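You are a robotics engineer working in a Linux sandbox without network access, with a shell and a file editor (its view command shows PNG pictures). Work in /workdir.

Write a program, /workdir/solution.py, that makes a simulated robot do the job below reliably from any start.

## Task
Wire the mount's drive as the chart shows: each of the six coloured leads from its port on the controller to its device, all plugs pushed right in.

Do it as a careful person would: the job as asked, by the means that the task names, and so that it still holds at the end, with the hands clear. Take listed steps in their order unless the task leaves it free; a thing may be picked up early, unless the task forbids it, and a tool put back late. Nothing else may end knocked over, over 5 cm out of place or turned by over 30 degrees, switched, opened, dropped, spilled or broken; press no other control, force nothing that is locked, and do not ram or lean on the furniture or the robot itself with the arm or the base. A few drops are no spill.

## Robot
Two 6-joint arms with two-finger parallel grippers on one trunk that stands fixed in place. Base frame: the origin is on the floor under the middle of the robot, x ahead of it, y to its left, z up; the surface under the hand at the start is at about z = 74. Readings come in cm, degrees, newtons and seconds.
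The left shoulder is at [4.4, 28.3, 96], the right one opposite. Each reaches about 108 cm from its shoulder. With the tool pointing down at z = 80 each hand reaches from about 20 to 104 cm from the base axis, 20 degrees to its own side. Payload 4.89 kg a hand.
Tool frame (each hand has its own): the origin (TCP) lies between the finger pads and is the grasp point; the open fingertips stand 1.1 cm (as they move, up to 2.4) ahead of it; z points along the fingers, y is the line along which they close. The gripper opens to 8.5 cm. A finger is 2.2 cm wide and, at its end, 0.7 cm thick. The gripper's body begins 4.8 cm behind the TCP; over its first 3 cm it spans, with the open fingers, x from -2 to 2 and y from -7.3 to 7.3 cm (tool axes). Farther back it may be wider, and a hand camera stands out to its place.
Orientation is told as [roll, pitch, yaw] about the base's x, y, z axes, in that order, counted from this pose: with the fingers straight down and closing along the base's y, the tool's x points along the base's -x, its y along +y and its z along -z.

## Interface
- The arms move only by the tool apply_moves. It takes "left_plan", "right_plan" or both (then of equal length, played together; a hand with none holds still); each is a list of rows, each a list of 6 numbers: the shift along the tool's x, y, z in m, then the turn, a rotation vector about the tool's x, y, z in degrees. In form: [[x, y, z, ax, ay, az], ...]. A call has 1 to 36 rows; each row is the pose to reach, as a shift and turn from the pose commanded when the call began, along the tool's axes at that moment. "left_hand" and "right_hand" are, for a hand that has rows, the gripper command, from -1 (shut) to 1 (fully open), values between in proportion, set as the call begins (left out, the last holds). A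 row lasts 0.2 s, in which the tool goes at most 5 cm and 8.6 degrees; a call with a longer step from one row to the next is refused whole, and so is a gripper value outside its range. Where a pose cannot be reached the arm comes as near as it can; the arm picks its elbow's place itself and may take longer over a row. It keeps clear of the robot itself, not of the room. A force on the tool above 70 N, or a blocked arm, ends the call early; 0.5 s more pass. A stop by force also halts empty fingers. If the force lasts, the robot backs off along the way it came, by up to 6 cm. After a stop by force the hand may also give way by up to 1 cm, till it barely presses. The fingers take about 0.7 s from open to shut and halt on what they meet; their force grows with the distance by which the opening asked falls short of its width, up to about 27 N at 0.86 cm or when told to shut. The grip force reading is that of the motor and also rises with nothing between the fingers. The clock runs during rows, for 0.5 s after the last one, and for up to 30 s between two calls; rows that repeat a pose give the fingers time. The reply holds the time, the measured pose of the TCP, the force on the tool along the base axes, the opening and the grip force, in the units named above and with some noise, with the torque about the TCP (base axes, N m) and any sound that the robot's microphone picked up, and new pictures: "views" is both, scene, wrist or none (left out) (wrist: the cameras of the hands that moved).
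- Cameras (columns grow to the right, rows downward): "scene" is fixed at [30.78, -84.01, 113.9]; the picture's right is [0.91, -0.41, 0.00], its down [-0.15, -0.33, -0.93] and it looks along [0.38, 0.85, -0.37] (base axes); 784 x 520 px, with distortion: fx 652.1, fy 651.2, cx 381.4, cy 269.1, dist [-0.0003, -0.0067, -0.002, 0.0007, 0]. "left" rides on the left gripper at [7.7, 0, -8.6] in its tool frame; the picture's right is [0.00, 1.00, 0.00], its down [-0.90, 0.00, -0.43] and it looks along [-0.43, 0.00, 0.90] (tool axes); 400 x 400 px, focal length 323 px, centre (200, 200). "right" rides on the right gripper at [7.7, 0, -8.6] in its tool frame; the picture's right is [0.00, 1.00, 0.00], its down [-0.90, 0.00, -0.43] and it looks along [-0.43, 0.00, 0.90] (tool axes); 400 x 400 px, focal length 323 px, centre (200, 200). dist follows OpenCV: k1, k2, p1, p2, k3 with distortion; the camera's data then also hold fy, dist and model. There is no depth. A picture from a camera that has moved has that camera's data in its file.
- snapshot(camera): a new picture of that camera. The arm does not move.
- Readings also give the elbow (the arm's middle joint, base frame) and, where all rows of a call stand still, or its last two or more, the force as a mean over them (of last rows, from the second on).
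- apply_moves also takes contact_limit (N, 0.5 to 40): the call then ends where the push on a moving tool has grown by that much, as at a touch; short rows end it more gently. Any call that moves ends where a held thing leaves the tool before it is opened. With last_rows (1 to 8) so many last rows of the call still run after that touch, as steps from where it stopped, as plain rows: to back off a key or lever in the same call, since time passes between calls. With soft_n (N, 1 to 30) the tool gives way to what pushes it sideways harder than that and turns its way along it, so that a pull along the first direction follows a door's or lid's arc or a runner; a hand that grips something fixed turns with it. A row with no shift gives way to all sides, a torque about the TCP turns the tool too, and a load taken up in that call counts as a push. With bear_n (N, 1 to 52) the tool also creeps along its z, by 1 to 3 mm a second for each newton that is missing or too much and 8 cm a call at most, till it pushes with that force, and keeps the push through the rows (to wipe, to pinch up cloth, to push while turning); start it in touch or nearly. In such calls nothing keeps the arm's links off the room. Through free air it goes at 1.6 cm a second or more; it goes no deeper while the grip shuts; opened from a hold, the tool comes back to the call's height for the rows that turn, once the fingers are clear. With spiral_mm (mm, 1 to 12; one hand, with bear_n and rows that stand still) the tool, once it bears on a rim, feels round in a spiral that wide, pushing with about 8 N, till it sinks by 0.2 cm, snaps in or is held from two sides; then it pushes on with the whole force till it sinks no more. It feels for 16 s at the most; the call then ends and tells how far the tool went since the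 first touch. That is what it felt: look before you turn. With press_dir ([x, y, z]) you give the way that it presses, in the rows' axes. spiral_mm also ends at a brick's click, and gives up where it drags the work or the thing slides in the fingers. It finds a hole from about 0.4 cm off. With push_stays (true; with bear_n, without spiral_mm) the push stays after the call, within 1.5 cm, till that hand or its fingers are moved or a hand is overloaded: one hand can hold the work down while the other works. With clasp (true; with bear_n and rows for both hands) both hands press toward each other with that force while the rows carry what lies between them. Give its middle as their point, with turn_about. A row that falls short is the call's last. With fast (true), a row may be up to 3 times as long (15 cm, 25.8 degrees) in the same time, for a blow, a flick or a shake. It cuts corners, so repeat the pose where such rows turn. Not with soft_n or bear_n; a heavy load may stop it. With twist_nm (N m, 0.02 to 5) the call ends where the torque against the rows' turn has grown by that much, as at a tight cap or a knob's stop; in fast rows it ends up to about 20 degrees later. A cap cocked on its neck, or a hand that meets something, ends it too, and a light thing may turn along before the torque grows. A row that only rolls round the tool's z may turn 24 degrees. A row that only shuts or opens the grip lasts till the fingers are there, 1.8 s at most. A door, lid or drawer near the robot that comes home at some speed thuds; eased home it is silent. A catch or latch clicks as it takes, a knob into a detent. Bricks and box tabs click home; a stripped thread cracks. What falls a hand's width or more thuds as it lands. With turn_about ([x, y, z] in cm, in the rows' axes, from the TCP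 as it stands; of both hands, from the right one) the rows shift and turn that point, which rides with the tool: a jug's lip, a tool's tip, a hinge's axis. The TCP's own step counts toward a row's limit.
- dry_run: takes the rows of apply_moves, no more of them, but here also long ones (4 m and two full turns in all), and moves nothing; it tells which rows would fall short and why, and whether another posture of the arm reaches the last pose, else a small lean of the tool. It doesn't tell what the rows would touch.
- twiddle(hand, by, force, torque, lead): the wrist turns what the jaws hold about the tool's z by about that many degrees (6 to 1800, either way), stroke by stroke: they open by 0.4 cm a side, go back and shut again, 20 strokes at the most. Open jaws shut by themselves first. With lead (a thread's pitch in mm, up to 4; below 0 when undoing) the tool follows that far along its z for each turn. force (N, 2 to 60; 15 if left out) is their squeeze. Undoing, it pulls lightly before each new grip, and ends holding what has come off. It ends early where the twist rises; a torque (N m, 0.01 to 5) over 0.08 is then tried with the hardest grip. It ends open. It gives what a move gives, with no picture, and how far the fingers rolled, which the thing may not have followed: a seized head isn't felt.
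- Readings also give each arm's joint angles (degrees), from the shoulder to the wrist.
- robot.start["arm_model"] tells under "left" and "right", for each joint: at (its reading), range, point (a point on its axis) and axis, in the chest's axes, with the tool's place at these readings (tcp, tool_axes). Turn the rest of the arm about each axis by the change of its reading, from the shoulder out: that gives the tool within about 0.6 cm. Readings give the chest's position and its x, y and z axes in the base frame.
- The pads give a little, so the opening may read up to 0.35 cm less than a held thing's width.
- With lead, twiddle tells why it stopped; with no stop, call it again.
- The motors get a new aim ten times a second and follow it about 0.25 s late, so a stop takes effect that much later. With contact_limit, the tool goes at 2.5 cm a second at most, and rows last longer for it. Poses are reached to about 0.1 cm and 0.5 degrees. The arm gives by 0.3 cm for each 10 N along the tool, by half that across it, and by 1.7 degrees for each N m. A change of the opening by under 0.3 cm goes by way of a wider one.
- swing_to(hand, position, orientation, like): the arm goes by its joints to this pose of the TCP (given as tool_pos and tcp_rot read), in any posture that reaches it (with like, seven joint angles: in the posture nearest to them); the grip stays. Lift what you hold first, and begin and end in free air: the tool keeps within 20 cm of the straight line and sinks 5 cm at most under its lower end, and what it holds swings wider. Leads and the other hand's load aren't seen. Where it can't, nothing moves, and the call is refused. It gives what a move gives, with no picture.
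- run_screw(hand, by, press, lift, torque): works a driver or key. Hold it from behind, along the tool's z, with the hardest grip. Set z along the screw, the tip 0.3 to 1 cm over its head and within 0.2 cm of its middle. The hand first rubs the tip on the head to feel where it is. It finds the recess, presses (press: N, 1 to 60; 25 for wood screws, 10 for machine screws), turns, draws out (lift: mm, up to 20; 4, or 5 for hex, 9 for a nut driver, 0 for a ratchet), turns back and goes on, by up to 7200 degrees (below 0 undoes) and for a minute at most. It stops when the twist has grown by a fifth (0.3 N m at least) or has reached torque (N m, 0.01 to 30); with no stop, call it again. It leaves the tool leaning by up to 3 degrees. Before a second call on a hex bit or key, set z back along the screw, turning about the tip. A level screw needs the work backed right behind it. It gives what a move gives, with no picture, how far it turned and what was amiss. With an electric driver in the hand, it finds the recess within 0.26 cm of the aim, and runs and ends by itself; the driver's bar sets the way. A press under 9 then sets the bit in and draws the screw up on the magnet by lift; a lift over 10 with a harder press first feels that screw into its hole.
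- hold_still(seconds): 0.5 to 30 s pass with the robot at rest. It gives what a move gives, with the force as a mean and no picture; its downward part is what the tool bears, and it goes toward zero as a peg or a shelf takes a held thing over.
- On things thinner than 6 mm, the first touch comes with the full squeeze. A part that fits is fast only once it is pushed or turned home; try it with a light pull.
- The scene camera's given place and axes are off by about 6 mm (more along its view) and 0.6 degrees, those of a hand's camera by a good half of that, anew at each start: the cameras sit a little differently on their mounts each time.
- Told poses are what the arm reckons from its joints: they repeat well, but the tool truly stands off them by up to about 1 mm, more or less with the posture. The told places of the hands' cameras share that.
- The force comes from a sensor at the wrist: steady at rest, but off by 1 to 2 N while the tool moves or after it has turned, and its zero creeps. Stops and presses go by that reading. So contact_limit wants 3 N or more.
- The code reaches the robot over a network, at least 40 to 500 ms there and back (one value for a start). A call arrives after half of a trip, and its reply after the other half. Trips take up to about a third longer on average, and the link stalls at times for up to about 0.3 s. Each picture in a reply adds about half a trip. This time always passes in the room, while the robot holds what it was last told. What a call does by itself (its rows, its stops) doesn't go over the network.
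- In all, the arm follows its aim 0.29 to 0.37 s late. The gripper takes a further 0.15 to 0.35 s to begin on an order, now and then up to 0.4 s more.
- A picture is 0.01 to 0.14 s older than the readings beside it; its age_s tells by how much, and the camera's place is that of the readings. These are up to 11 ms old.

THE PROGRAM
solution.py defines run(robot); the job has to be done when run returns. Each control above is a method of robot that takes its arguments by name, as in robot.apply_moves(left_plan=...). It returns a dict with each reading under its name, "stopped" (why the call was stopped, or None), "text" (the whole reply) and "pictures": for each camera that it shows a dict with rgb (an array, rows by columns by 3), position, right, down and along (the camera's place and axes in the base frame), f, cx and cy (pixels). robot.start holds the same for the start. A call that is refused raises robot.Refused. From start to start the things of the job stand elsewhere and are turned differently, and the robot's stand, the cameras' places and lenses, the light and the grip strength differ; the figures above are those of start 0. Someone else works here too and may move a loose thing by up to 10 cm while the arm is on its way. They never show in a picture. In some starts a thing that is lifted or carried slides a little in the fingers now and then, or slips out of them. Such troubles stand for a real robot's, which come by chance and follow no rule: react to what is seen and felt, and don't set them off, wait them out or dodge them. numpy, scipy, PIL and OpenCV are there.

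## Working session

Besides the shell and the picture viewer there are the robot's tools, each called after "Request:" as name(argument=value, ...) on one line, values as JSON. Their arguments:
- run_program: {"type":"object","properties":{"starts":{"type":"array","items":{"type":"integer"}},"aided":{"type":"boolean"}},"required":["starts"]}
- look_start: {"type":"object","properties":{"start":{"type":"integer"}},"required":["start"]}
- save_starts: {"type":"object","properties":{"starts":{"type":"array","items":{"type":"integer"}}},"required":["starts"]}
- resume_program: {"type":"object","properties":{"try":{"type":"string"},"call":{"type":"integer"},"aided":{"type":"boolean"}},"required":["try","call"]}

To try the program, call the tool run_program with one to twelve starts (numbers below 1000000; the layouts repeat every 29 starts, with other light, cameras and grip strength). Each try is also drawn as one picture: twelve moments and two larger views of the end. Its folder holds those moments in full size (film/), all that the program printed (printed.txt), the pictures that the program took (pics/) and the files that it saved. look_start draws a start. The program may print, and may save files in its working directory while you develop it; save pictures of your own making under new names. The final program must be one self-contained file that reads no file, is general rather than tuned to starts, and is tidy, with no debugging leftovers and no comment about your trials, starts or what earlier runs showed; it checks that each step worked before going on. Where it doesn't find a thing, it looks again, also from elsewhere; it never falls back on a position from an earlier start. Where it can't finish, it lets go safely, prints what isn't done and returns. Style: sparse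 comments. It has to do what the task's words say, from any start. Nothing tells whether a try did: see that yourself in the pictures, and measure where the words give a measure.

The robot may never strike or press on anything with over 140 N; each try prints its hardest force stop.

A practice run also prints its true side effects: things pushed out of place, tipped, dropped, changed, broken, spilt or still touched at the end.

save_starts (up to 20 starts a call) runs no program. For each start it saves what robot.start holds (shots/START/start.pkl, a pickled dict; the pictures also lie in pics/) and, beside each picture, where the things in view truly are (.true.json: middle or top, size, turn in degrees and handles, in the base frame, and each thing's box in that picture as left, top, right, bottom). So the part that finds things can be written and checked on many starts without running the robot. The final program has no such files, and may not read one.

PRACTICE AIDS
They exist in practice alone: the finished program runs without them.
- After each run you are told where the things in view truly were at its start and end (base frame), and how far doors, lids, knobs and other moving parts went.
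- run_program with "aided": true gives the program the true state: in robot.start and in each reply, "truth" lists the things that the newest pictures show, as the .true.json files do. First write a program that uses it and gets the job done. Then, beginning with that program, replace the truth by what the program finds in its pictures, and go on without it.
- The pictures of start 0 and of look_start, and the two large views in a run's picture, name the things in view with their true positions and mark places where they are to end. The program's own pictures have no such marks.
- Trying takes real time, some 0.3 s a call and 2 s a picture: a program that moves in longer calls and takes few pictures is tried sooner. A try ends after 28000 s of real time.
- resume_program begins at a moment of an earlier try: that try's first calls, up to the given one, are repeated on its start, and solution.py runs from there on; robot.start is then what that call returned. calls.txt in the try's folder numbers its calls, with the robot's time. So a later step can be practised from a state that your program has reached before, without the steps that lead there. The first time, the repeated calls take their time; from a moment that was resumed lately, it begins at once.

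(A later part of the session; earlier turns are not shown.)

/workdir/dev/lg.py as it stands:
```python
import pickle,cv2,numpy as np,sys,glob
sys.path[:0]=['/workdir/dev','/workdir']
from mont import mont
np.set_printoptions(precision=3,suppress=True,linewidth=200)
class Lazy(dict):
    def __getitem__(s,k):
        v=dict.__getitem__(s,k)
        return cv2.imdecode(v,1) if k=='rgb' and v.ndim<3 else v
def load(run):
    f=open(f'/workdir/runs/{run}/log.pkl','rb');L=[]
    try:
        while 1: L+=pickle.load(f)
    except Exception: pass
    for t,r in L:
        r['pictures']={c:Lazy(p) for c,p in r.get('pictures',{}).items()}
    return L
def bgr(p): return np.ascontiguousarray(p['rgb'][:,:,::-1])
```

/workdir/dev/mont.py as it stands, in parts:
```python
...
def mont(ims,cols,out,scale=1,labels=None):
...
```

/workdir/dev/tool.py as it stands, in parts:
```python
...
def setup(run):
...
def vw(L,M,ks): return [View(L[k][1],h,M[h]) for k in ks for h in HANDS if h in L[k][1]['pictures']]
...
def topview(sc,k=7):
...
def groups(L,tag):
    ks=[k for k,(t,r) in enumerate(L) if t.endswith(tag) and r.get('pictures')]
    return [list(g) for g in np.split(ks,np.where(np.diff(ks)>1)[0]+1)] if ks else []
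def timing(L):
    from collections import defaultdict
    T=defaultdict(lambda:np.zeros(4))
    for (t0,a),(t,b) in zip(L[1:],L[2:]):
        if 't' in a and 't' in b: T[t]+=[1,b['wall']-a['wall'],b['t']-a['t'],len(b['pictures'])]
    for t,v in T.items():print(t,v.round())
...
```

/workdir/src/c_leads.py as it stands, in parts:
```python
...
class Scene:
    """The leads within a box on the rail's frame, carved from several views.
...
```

```bash
cd /workdir/runs; for s in 5 17 21 9; do echo == $s; grep -v "mount\|rail \|rough\|cable 0.[23]\|plugs" 010_start$s/log.txt | cut -c1-210; done; grep -h "TROUBLE\|!\|real" 010_start{24,10}/log.txt | cut -c1-200
```

```text
== 5
[26] plan 34.023 blue>31 purple>-18.5 green>-6 white>-31 yellow>6 red>18.5 {'r': 40, 'y': 40, 'b': 40, 'g': 40, 'w': 40, 'p': 40} {'ry': 0.2, 'yr': 3.2, 'bw': 0.6, 'bp': 2.5, 'pb': 1.4}
[26] TROUBLE the blue lead is out of reach
[34] plan 34.425 blue>31 purple>-18.5 green>-6 yellow>6 white>-31 red>18.5 {'r': 40, 'y': 40, 'b': 40, 'g': 40, 'w': 40, 'p': 40} {'ry': 0.2, 'yr': 4.4, 'bw': 0.5, 'bp': 2.6, 'pb': 1.9}
[34] TROUBLE the blue lead is out of reach
[42] plan 34.508 blue>31 purple>-18.5 green>-6 white>-31 yellow>6 red>18.5 {'r': 40, 'y': 40, 'b': 40, 'g': 40, 'w': 40, 'p': 40} {'ry': 0.1, 'yr': 4.3, 'bw': 0.7, 'bp': 2.4, 'pb': 2.0}
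[42] TROUBLE the blue lead is out of reach
[50] plan 33.831 blue>31 purple>-18.5 green>-6 yellow>6 white>-31 red>18.5 {'r': 40, 'y': 40, 'b': 40, 'g': 40, 'w': 40, 'p': 40} {'yr': 4.3, 'bw': 0.5, 'bp': 2.6, 'pb': 1.4}
[50] TROUBLE the blue lead is out of reach
[58] plan 33.820 blue>31 purple>-18.5 green>-6 yellow>6 red>18.5 white>-31 {'r': 40, 'y': 40, 'b': 40, 'g': 40, 'w': 40, 'p': 40} {'yr': 4.2, 'bw': 0.4, 'bp': 2.8, 'pb': 1.3}
[58] TROUBLE the blue lead is out of reach
[66] plan 34.493 blue>31 purple>-18.5 green>-6 yellow>6 white>-31 red>18.5 {'r': 40, 'y': 40, 'b': 40, 'g': 40, 'w': 40, 'p': 40} {'ry': 0.1, 'yr': 4.6, 'bw': 0.8, 'bp': 2.3, 'pb': 2.0}
[66] TROUBLE the blue lead is out of reach
[74] plan 33.710 blue>31 purple>-18.5 green>-6 white>-31 yellow>6 red>18.5 {'r': 40, 'y': 40, 'b': 40, 'g': 40, 'w': 40, 'p': 40} {'yr': 3.1, 'bw': 0.6, 'bp': 2.5, 'pb': 1.2}
[74] TROUBLE the blue lead is out of reach
[82] plan 33.861 blue>31 purple>-18.5 green>-6 white>-31 yellow>6 red>18.5 {'r': 40, 'y': 40, 'b': 40, 'g': 40, 'w': 40, 'p': 40} {'ry': 0.1, 'yr': 2.1, 'bw': 0.5, 'bp': 2.8, 'pb': 1.3}
[82] TROUBLE the blue lead is out of reach
[90] plan 34.441 blue>31 purple>-18.5 green>-6 yellow>6 white>-31 red>18.5 {'r': 40, 'y': 40, 'b': 40, 'g': 40, 'w': 40, 'p': 40} {'ry': 0.2, 'yr': 4.5, 'bw': 0.8, 'bp': 2.4, 'pb': 1.8}
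[90] TROUBLE the blue lead is out of reach
[98] plan 33.915 blue>31 purple>-18.5 green>-6 yellow>6 red>18.5 white>-31 {'r': 40, 'y': 40, 'b': 40, 'g': 40, 'w': 40, 'p': 40} {'yr': 1.6, 'bw': 0.6, 'bp': 2.3, 'pb': 1.4}
[98] TROUBLE the blue lead is out of reach
[98] real 370.862 cpu 23.264 MB 287
== 17
[26] plan 33.539 red>43.5 blue>6 white>-6 purple>-31 green>-18.5 yellow>18.5 {'r': 40, 'y': 40, 'b': 40, 'g': 40, 'w': 40, 'p': 40} {'rg': 5.2, 'bw': 0.8, 'gr': 1.3, 'wp': 1.9}
[26] lay red left [[-30.8, 12.3, 0.2], [-42.0, 43.5, 0.4]] -64.000 -90.045
[43] plan 38.072 blue>6 white>-6 purple>-31 green>-18.5 yellow>18.5 red>31 {'r': 40, 'y': 40, 'b': 40, 'g': 40, 'w': 40, 'p': 40} {'bw': 0.9, 'bp': 0.3, 'gy': 4, 'wp': 4}
[43] lay blue right [[-23.7, -7.9, 0.2], [-42.0, 6.0, 0.4]] 90.000 89.955
[60] plan 35.130 white>-6 purple>-31 green>-18.5 yellow>18.5 red>31 {'r': 40, 'y': 40, 'b': 0.1, 'g': 40, 'w': 40, 'p': 40} {'bw': 0.8, 'bp': 0.3, 'gy': 4, 'wp': 4.9}
[60] lay white right [[-36.0, -33.0, 0.3], [-42.0, -6.0, 0.4]] -72.000 -90.045
[77] plan 30.128 purple>-31 green>-18.5 yellow>18.5 red>31 {'r': 40, 'y': 40, 'b': 0.1, 'g': 40, 'w': 0.8, 'p': 40} {'bw': 2.8, 'gy': 4}
[77] lay purple right [[-30.0, -24.6, 0.2], [-42.0, -31.0, 0.4]] -66.000 -90.045
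[94] plan 26.242 green>-18.5 yellow>18.5 red>31 {'r': 40, 'y': 40, 'b': 0.1, 'g': 40, 'w': 0.9, 'p': 1.2} {'bw': 2.8, 'gy': 4}
[94] TROUBLE the green lead is out of reach
[102] plan 26.293 green>-18.5 yellow>18.5 red>31 {'r': 40, 'y': 40, 'b': 0.1, 'g': 40, 'w': 0.9, 'p': 1.1} {'bw': 1.1, 'gy': 4}
[102] TROUBLE the green lead is out of reach
[110] plan 26.234 green>-18.5 yellow>18.5 red>31 {'r': 40, 'y': 40, 'b': 0.1, 'g': 40, 'w': 0.9, 'p': 1.1} {'bw': 2.7, 'gy': 4}
[110] TROUBLE the green lead is out of reach
[118] plan 26.269 green>-18.5 yellow>18.5 red>31 {'r': 40, 'y': 40, 'b': 0.1, 'g': 40, 'w': 0.9, 'p': 1.2} {'bw': 2.7, 'gy': 4}
[118] TROUBLE the green lead is out of reach
[126] plan 26.237 green>-18.5 yellow>18.5 red>31 {'r': 40, 'y': 40, 'b': 0.1, 'g': 40, 'w': 0.9, 'p': 1.1} {'bw': 1.2, 'gy': 4}
[126] TROUBLE the green lead is out of reach
[134] plan 26.241 green>-18.5 yellow>18.5 red>31 {'r': 40, 'y': 40, 'b': 0.1, 'g': 40, 'w': 0.9, 'p': 1.1} {'bw': 2.8, 'gy': 4}
[134] TROUBLE the green lead is out of reach
[134] real 743.903 cpu 22.466 MB 284
== 21
[26] plan 34.104 purple>-43.5 red>31 green>-18.5 blue>6 white>-6 yellow>18.5 {'r': 40, 'y': 40, 'b': 40, 'g': 40, 'w': 40, 'p': 40} {'ry': 3.1, 'rg': 2.1, 'yr': 1.8, 'bw': 0.5}
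[26] lay purple right [[-29.7, -25.3, 0.1], [-42.0, -43.5, 0.4]] -64.000 -90.007
[43] plan 30.958 red>31 green>-18.5 blue>6 white>-6 yellow>18.5 {'r': 40, 'y': 40, 'b': 40, 'g': 40, 'w': 40, 'p': 6.0} {'ry': 2.9, 'rg': 3.2, 'yr': 1.8, 'bw': 0.3, 'wb': 0.1}
[43] lay red left [[-34.5, 12.9, 0.4], [-42.0, 31.0, 0.4]] -108.000 -90.007
[60] plan 24.869 green>-18.5 blue>6 white>-6 yellow>18.5 {'r': 0.9, 'y': 40, 'b': 40, 'g': 40, 'w': 40, 'p': 6.0} {'bw': 0.5}
[60] lay green right [[-28.7, 5.9, 0.3], [-42.0, -18.5, 0.4]] 84.000 89.993
[77] plan 20.722 blue>6 white>-6 yellow>18.5 {'r': 1.0, 'y': 40, 'b': 40, 'g': 1.0, 'w': 40, 'p': 5.8} {'bw': 0.4}
[77] lay blue right [[-26.4, -9.3, 0.2], [-42.0, 6.0, 0.4]] 90.000 89.993
[94] plan 17.283 white>-6 yellow>18.5 {'r': 1.0, 'y': 40, 'b': 0.1, 'g': 1.0, 'w': 40, 'p': 6.0} {'bw': 0.4}
[94] lay white right [[-32.7, -33.7, 0.6], [-42.0, -6.0, 0.4]] 98.000 89.993
[111] plan 12.921 yellow>18.5 {'r': 1.0, 'y': 40, 'b': 0.1, 'g': 1.0, 'w': 0.8, 'p': 5.9} {'bw': 1.7}
[111] lay yellow left [[-27.8, 20.4, 0.2], [-42.0, 18.5, 0.4]] -104.000 -90.007
[128] plan 22.855 yellow>18.5 {'r': 0.9, 'y': 40, 'b': 0.1, 'g': 1.0, 'w': 0.8, 'p': 5.9} {'bw': 3.8}
[128] lay yellow left [[-42.3, 19.0, 0.4], [-42.0, 18.5, 0.4]] -100.000 -90.007
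[145] plan 46.883 red>31 yellow>18.5 {'r': 40, 'y': 40, 'b': 0.1, 'g': 1.0, 'w': 0.8, 'p': 5.8} {'bw': 4.0}
[145] lay red left [[-43.0, 34.9, 0.8], [-42.0, 31.0, 0.4]] 70.000 89.993
[162] plan 56.941 red>31 yellow>18.5 {'r': 40, 'y': 40, 'b': 0.1, 'g': 1.0, 'w': 0.6, 'p': 6.0} {'bw': 1.8}
[162] lay red left [[-42.4, 31.7, 0.6], [-42.0, 31.0, 0.4]] -98.000 -90.007
[179] plan 9.101 {'r': 1.2, 'y': 0.2, 'b': 0.1, 'g': 1.0, 'w': 0.7, 'p': 5.9} {'bw': 3.8}
[179] real 1157.055 cpu 22.781 MB 280
== 9
[26] plan 35.993 blue>-6 green>6 purple>-18.5 white>-31 yellow>31 red>18.5 {'r': 40, 'y': 40, 'b': 40, 'g': 40, 'w': 40, 'p': 40} {'yr': 4.1, 'bp': 3.8, 'pb': 1.9}
[26] lay blue right [[-28.5, -9.0, 0.2], [-42.0, -6.0, 0.4]] 70.000 89.995
[43] plan 28.539 green>6 yellow>31 red>18.5 white>-18.5 purple>-31 {'r': 40, 'y': 40, 'b': 2.1, 'g': 40, 'w': 40, 'p': 40} {'yr': 3.5, 'bw': 0.1, 'gp': 1.7}
[43] lay green left [[-25.2, 5.4, 0.2], [-42.0, 6.0, 0.4]] -86.000 -90.005
[60] plan 24.485 yellow>31 red>18.5 white>-18.5 purple>-31 {'r': 40, 'y': 40, 'b': 2.0, 'g': 2.3, 'w': 40, 'p': 40} {'yr': 3.9, 'bw': 0.2}
[60] lay yellow left [[-37.8, 26.9, 0.4], [-42.0, 31.0, 0.4]] 64.000 89.995
[77] plan 20.641 red>18.5 white>-18.5 purple>-31 {'r': 40, 'y': 2.8, 'b': 2.1, 'g': 2.3, 'w': 40, 'p': 40} {}
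[77] lay red left [[-26.4, 20.2, 0.3], [-42.0, 18.5, 0.4]] -122.000 -90.005
[94] plan 16.788 white>-18.5 purple>-31 {'r': 0.0, 'y': 2.9, 'b': 2.1, 'g': 2.3, 'w': 40, 'p': 40} {'bw': 0.2}
[94] lay white right [[-26.2, -36.7, 0.3], [-42.0, -18.5, 0.4]] -74.000 -90.005
[111] plan 12.491 purple>-31 {'r': 0.0, 'y': 2.9, 'b': 2.0, 'g': 2.3, 'w': 0.2, 'p': 40} {'bw': 3.3}
[111] lay purple right [[-5.3, 2.0, 0.2], [-42.0, -31.0, 0.4]] -22.000 89.995
[129] plan 22.570 purple>-31 {'r': 0.0, 'y': 2.8, 'b': 2.1, 'g': 2.3, 'w': 0.2, 'p': 40} {'bw': 2.9}
[129] lay purple right [[-42.2, -30.0, 0.4], [-42.0, -31.0, 0.4]] -106.000 -90.005
[146] plan 32.559 purple>-31 {'r': 0.0, 'y': 2.8, 'b': 2.1, 'g': 2.3, 'w': 0.2, 'p': 40} {'bw': 3.1}
[146] lay purple right [[-42.2, -32.3, 0.8], [-42.0, -31.0, 0.4]] -68.000 -90.005
[163] plan 8.355 {'r': 0.0, 'y': 2.9, 'b': 2.0, 'g': 2.3, 'w': 0.2, 'p': 1.0} {'bw': 3.0}
[163] real 986.572 cpu 20.774 MB 284
[129] real 775.817 cpu 16.972 MB 285
[129] real 737.055 cpu 17.270 MB 282
```

```bash
cd /workdir/dev; cat > tv.py <<'E'
from tool import *
import os;H=int(os.environ.get('H',50));ims=[];lab=[]
for a in sys.argv[1:]:
    run,ks=a.split(':');L,M,RL=setup(run);G=[g[i:i+8] for g in groups(L,'survey') for i in range(0,len(g),8)]
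    for k in ([g[0] for g in G] if ks=='all' else map(int,ks.split(','))):
        g=[g for g in G if g[0]<=k][-1]
        t0=time.time();sc=Scene(vw(L,M,g),RL['left'],(-50,-54),(0,54),.25);ims.append(topview(sc,6)[:H*6]);print(' '.join(f'{c[0]}{s:.2f}' for c,s,p in sc.found),round(time.time()-t0,1)) if os.environ.get('V') else 0;lab.append(f'{run} {g[0]}-{g[-1]}')
mont(ims,2 if len(ims)<7 else 3,'../v/b.png',1,lab)
E
V=1 python3 tv.py 010_start5:20 010_start17:all 010_start21:999 010_start9:999 010_start24:999 010_start10:999
```

```text
r0.79 r0.76 y0.90 y0.88 b0.86 b0.83 g0.88 g0.85 w0.87 w0.81 p0.83 p0.56 1.1
r0.88 r0.87 y0.90 y0.90 b0.86 b0.82 g0.86 g0.82 w0.90 w0.85 p0.86 p0.79 1.0
r0.86 r0.85 y0.91 y0.90 b0.85 b0.83 g0.86 g0.74 w0.90 w0.81 p0.84 p0.84 1.0
r0.86 r0.84 y0.90 y0.90 b0.85 b0.83 g0.87 g0.84 w0.90 w0.89 p0.86 p0.84 1.0
r0.88 r0.86 y0.90 y0.90 y0.24 b0.87 b0.83 g0.86 g0.78 w0.82 w0.80 p0.85 p0.85 1.0
r0.86 r0.83 y0.91 y0.88 b0.85 b0.84 g0.86 g0.76 w0.78 w0.77 p0.77 p0.77 1.0
r0.86 r0.80 y0.91 y0.90 b0.84 b0.82 g0.87 g0.78 w0.81 w0.79 p0.79 p0.75 1.0
r0.88 r0.86 y0.91 y0.90 b0.86 b0.82 g0.86 g0.76 w0.84 w0.80 p0.82 p0.77 1.0
r0.87 r0.77 y0.90 y0.89 b0.85 b0.85 g0.86 g0.77 w0.82 w0.76 p0.77 p0.77 1.0
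r0.85 r0.79 y0.91 y0.90 b0.85 b0.82 g0.87 g0.79 w0.81 w0.78 p0.80 p0.76 1.0
r0.88 r0.85 y0.91 y0.90 b0.86 b0.83 g0.85 g0.77 w0.85 w0.82 p0.83 p0.77 1.0
r0.87 r0.84 y0.88 y0.86 b0.85 b0.83 g0.86 g0.86 w0.84 w0.42 p0.87 p0.83 1.0
r0.86 r0.81 y0.86 y0.85 b0.84 b0.83 g0.84 g0.83 w0.82 w0.77 p0.86 p0.79 1.0
r0.84 r0.82 y0.83 y0.82 b0.85 b0.77 g0.84 g0.83 w0.82 w0.81 p0.80 p0.76 1.0
r0.81 r0.78 y0.86 y0.84 b0.86 b0.81 g0.86 g0.86 w0.89 w0.86 p0.87 p0.85 1.0
```

View /workdir/v/b.png

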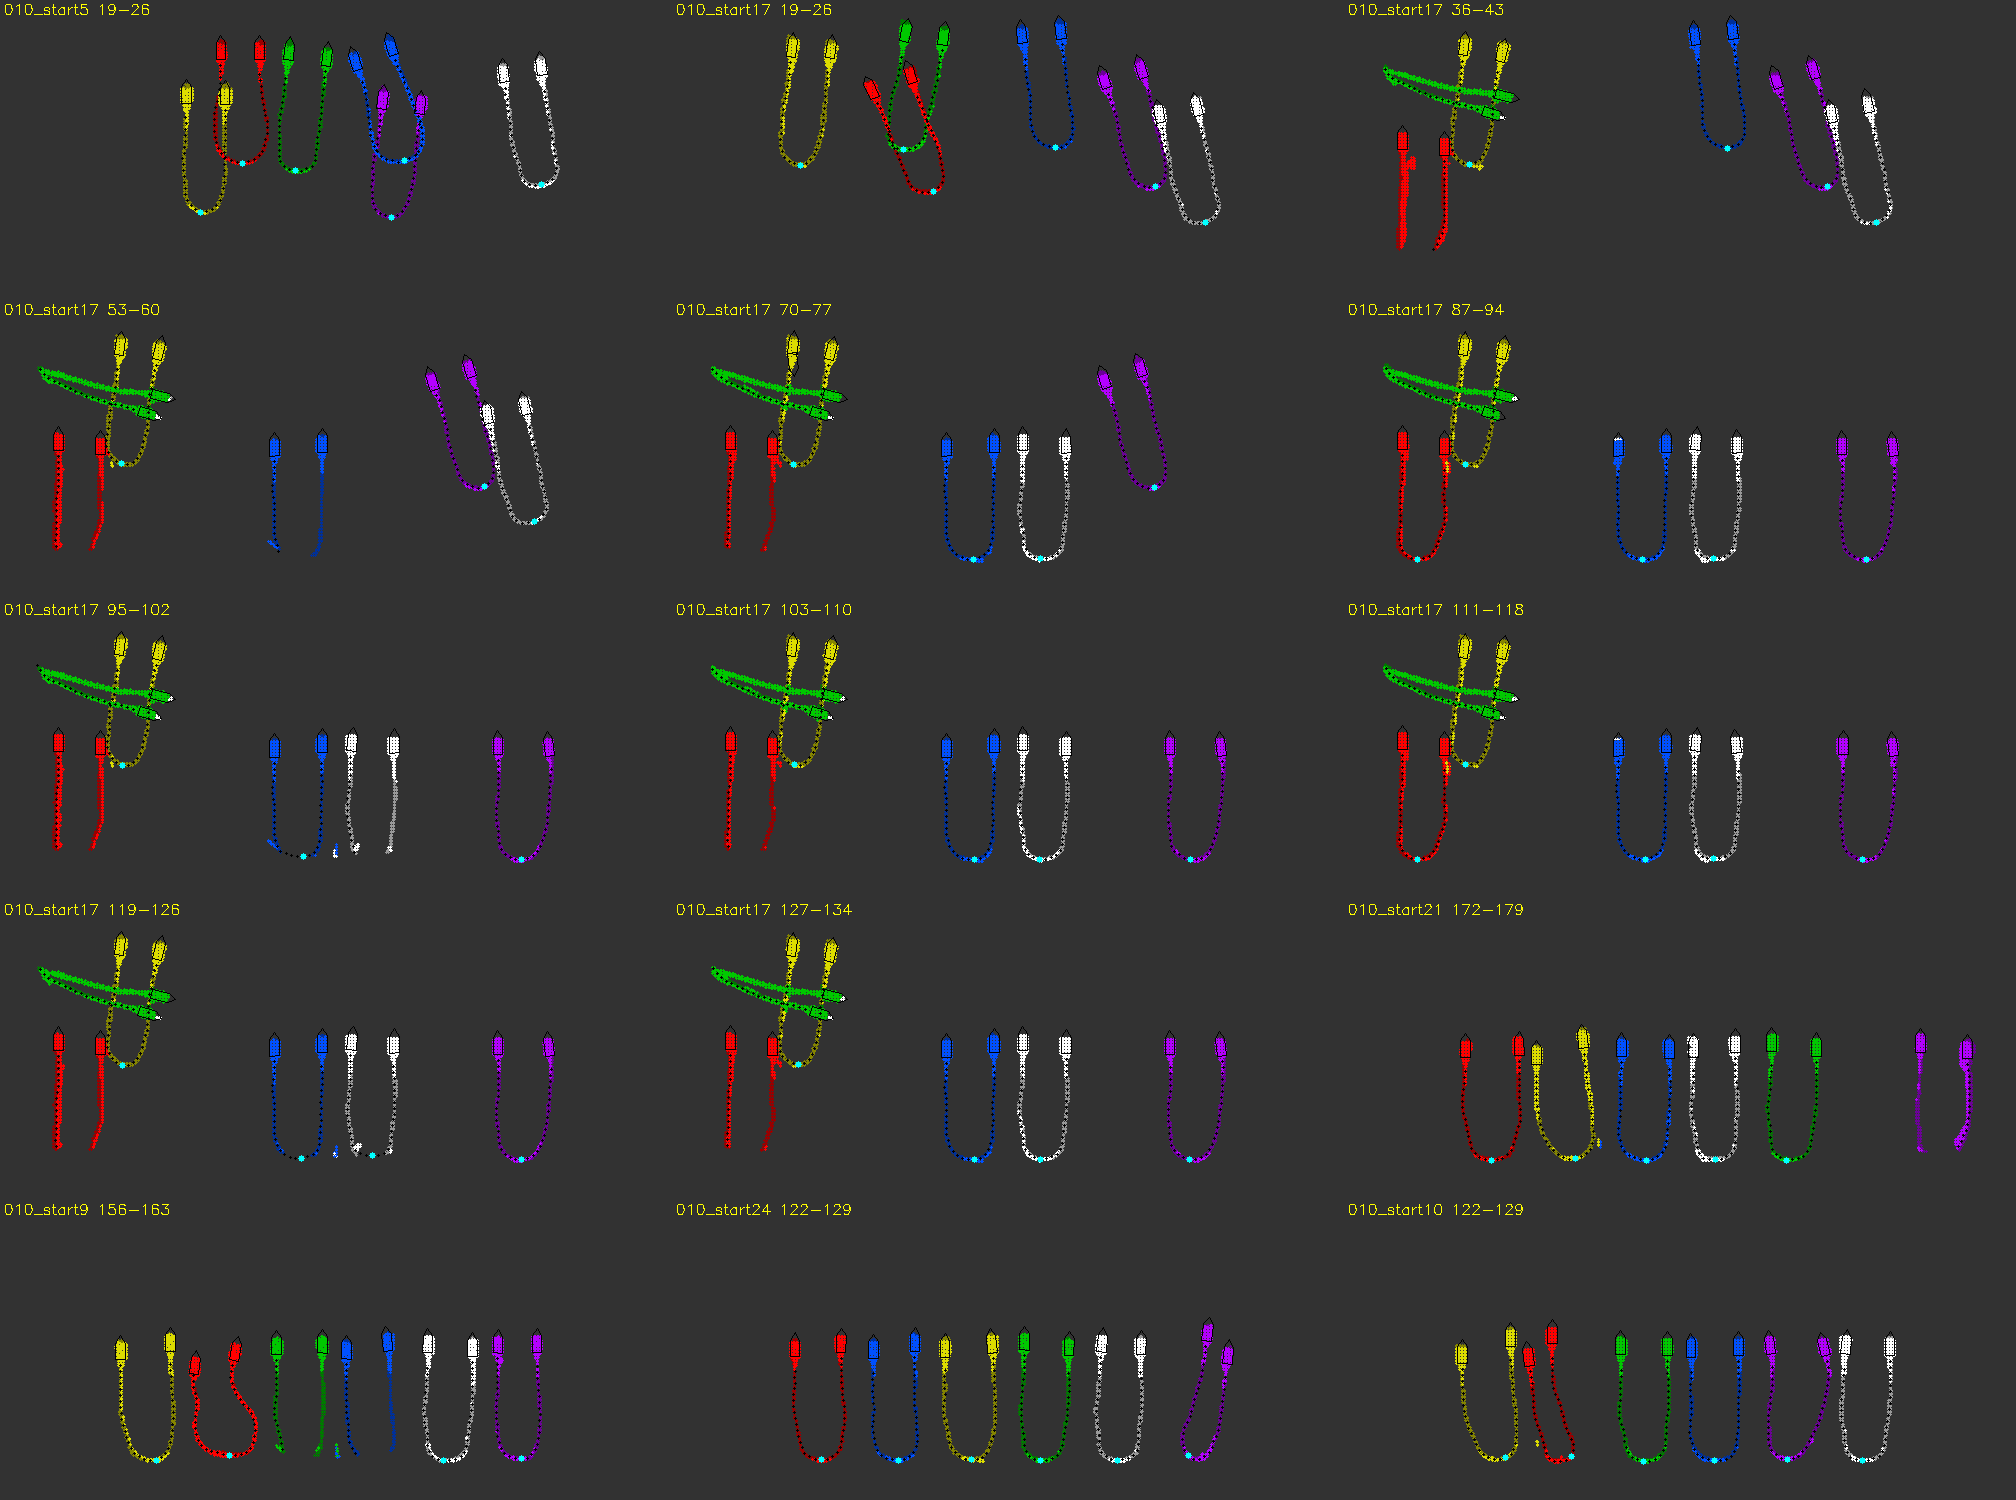

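```bash
cd /workdir/dev; cat > pics.py <<'E'
from tool import *
ims=[];lab=[]
for a in sys.argv[1:]:
    if '_' in a: run=a;L=load(run);continue
    ks=range(int(a.split('-')[0]),int(a.split('-')[-1])+1)
    for k in ks:
        for c,p in L[k][1]['pictures'].items():
            im=(255*(bgr(p)/255)**.75).astype(np.uint8)
            ims.append(im if c=='scene' else im[::-1,::-1].copy());lab.append(f"{run[9:]}:{k} {L[k][0].split('/')[-1]} {c[0]}")
mont(ims,4 if len(ims)!=5 and len(ims)<17 else 5,'../v/a.png',1 if len(ims)<9 else .8,lab)
E
python3 pics.py 010_start17 27-35 010_start9 27-35 010_start21 112-120 129-137; python3 - <<'E'
from tool import *
for run in ('010_start17','010_start9'):
    L=load(run)
    for k in list(range(29,36))+list(range(46,53)):
        t,r=L[k];h='left' if 'left_plan' in r['args'] else 'right';print(k,t,r['t'],r[h+'_tool_pos'],r.get(h+'_mean force'),r[h+'_opening'],r.get('heard'))
timing(L)
E
```

```text
29 lay/lower_onto 80.6 [48.66, 6.44, 76.48] None 1.99 None
30 lay_in_lane/lay 82.8 [48.65, 6.44, 76.49] [0.0, 0.0, -0.47] 0.32 None
31 lay_in_lane/lay 96.8 [57.83, 6.43, 106.32] [0.28, 0.51, -0.91] 0.32 None
32 lay_in_lane/lay 102.7 [65.39, 37.59, 106.36] [0.3, 1.14, -1.09] 0.32 None
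33 lay_in_lane/lay 110.5 [37.54, 37.65, 76.89] [0.4, 0.84, 0.29] 0.32 None
34 lay/let_go 112.6 [37.55, 37.65, 76.89] [0.67, 0.7, 0.29] 2.31 None
35 let_go/rise 114.6 [37.48, 37.63, 84.98] None 2.31 None
46 lay/lower_onto 147.8 [55.78, -13.76, 76.47] None 1.99 None
47 lay_in_lane/lay 149.9 [55.79, -13.77, 76.47] [0.47, -0.43, -0.22] 0.28 None
48 lay_in_lane/lay 163.9 [64.79, -13.66, 106.31] [-0.99, 0.05, -1.82] 0.28 None
49 lay_in_lane/lay 167.4 [65.34, 0.04, 106.34] [-0.23, 0.37, -0.66] 0.28 None
50 lay_in_lane/lay 175.4 [37.53, 0.28, 76.81] [0.07, 0.35, 0.2] 0.28 None
51 lay/let_go 177.5 [37.53, 0.28, 76.82] [0.13, 0.58, 0.1] 2.27 None
52 let_go/rise 179.5 [37.49, 0.25, 85.07] None 2.27 None
29 lay/lower_onto 65.8 [50.96, -15.02, 76.49] None 2.04 None
30 lay_in_lane/lay 67.5 [50.96, -15.02, 76.49] [0.27, 0.22, -0.65] 0.33 None
31 lay_in_lane/lay 81.1 [60.21, -14.91, 106.32] [0.05, -0.07, -0.2] 0.33 None
32 lay_in_lane/lay 83.0 [65.31, -11.99, 106.33] [0.18, 0.75, -1.07] 0.33 None
33 lay_in_lane/lay 90.6 [37.47, -11.94, 76.8] [0.62, 1.43, -1.24] 0.33 None
34 lay/let_go 92.3 [37.41, -11.98, 76.78] [0.54, 1.12, -0.68] 2.31 None
35 let_go/rise 93.9 [37.41, -12.01, 85.07] None 2.31 None
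46 lay/lower_onto 122.4 [54.23, -0.6, 76.5] None 1.96 None
47 lay_in_lane/lay 124.2 [54.23, -0.59, 76.5] [0.0, -0.36, 0.19] 0.33 None
48 lay_in_lane/lay 137.9 [63.47, -0.56, 106.34] [0.43, 0.14, -1.17] 0.33 None
49 lay_in_lane/lay 139.4 [65.24, 0.06, 106.25] [0.53, 0.33, -0.94] 0.33 None
50 lay_in_lane/lay 146.8 [37.39, -0.03, 76.91] [0.23, -0.09, -0.2] 0.33 None
51 lay/let_go 148.5 [37.39, -0.03, 76.91] [0.17, 0.02, 0.0] 2.31 None
52 let_go/rise 150.2 [37.37, -0.03, 85.02] None 2.31 None
run/locate_rail [2. 4. 4. 4.]
run/calibrate [10. 26. 23. 20.]
run/locate_sockets [ 5. 13. 10. 10.]
wire/survey [ 72. 247. 162. 144.]
work_with/park [ 8. 46. 37.  0.]
lay/lower_onto [16. 52. 48.  0.]
lay_in_lane/lay [ 33. 553. 209.  32.]
lay/let_go [ 8. 27. 14.  0.]
let_go/rise [ 8. 14. 13.  0.]
```

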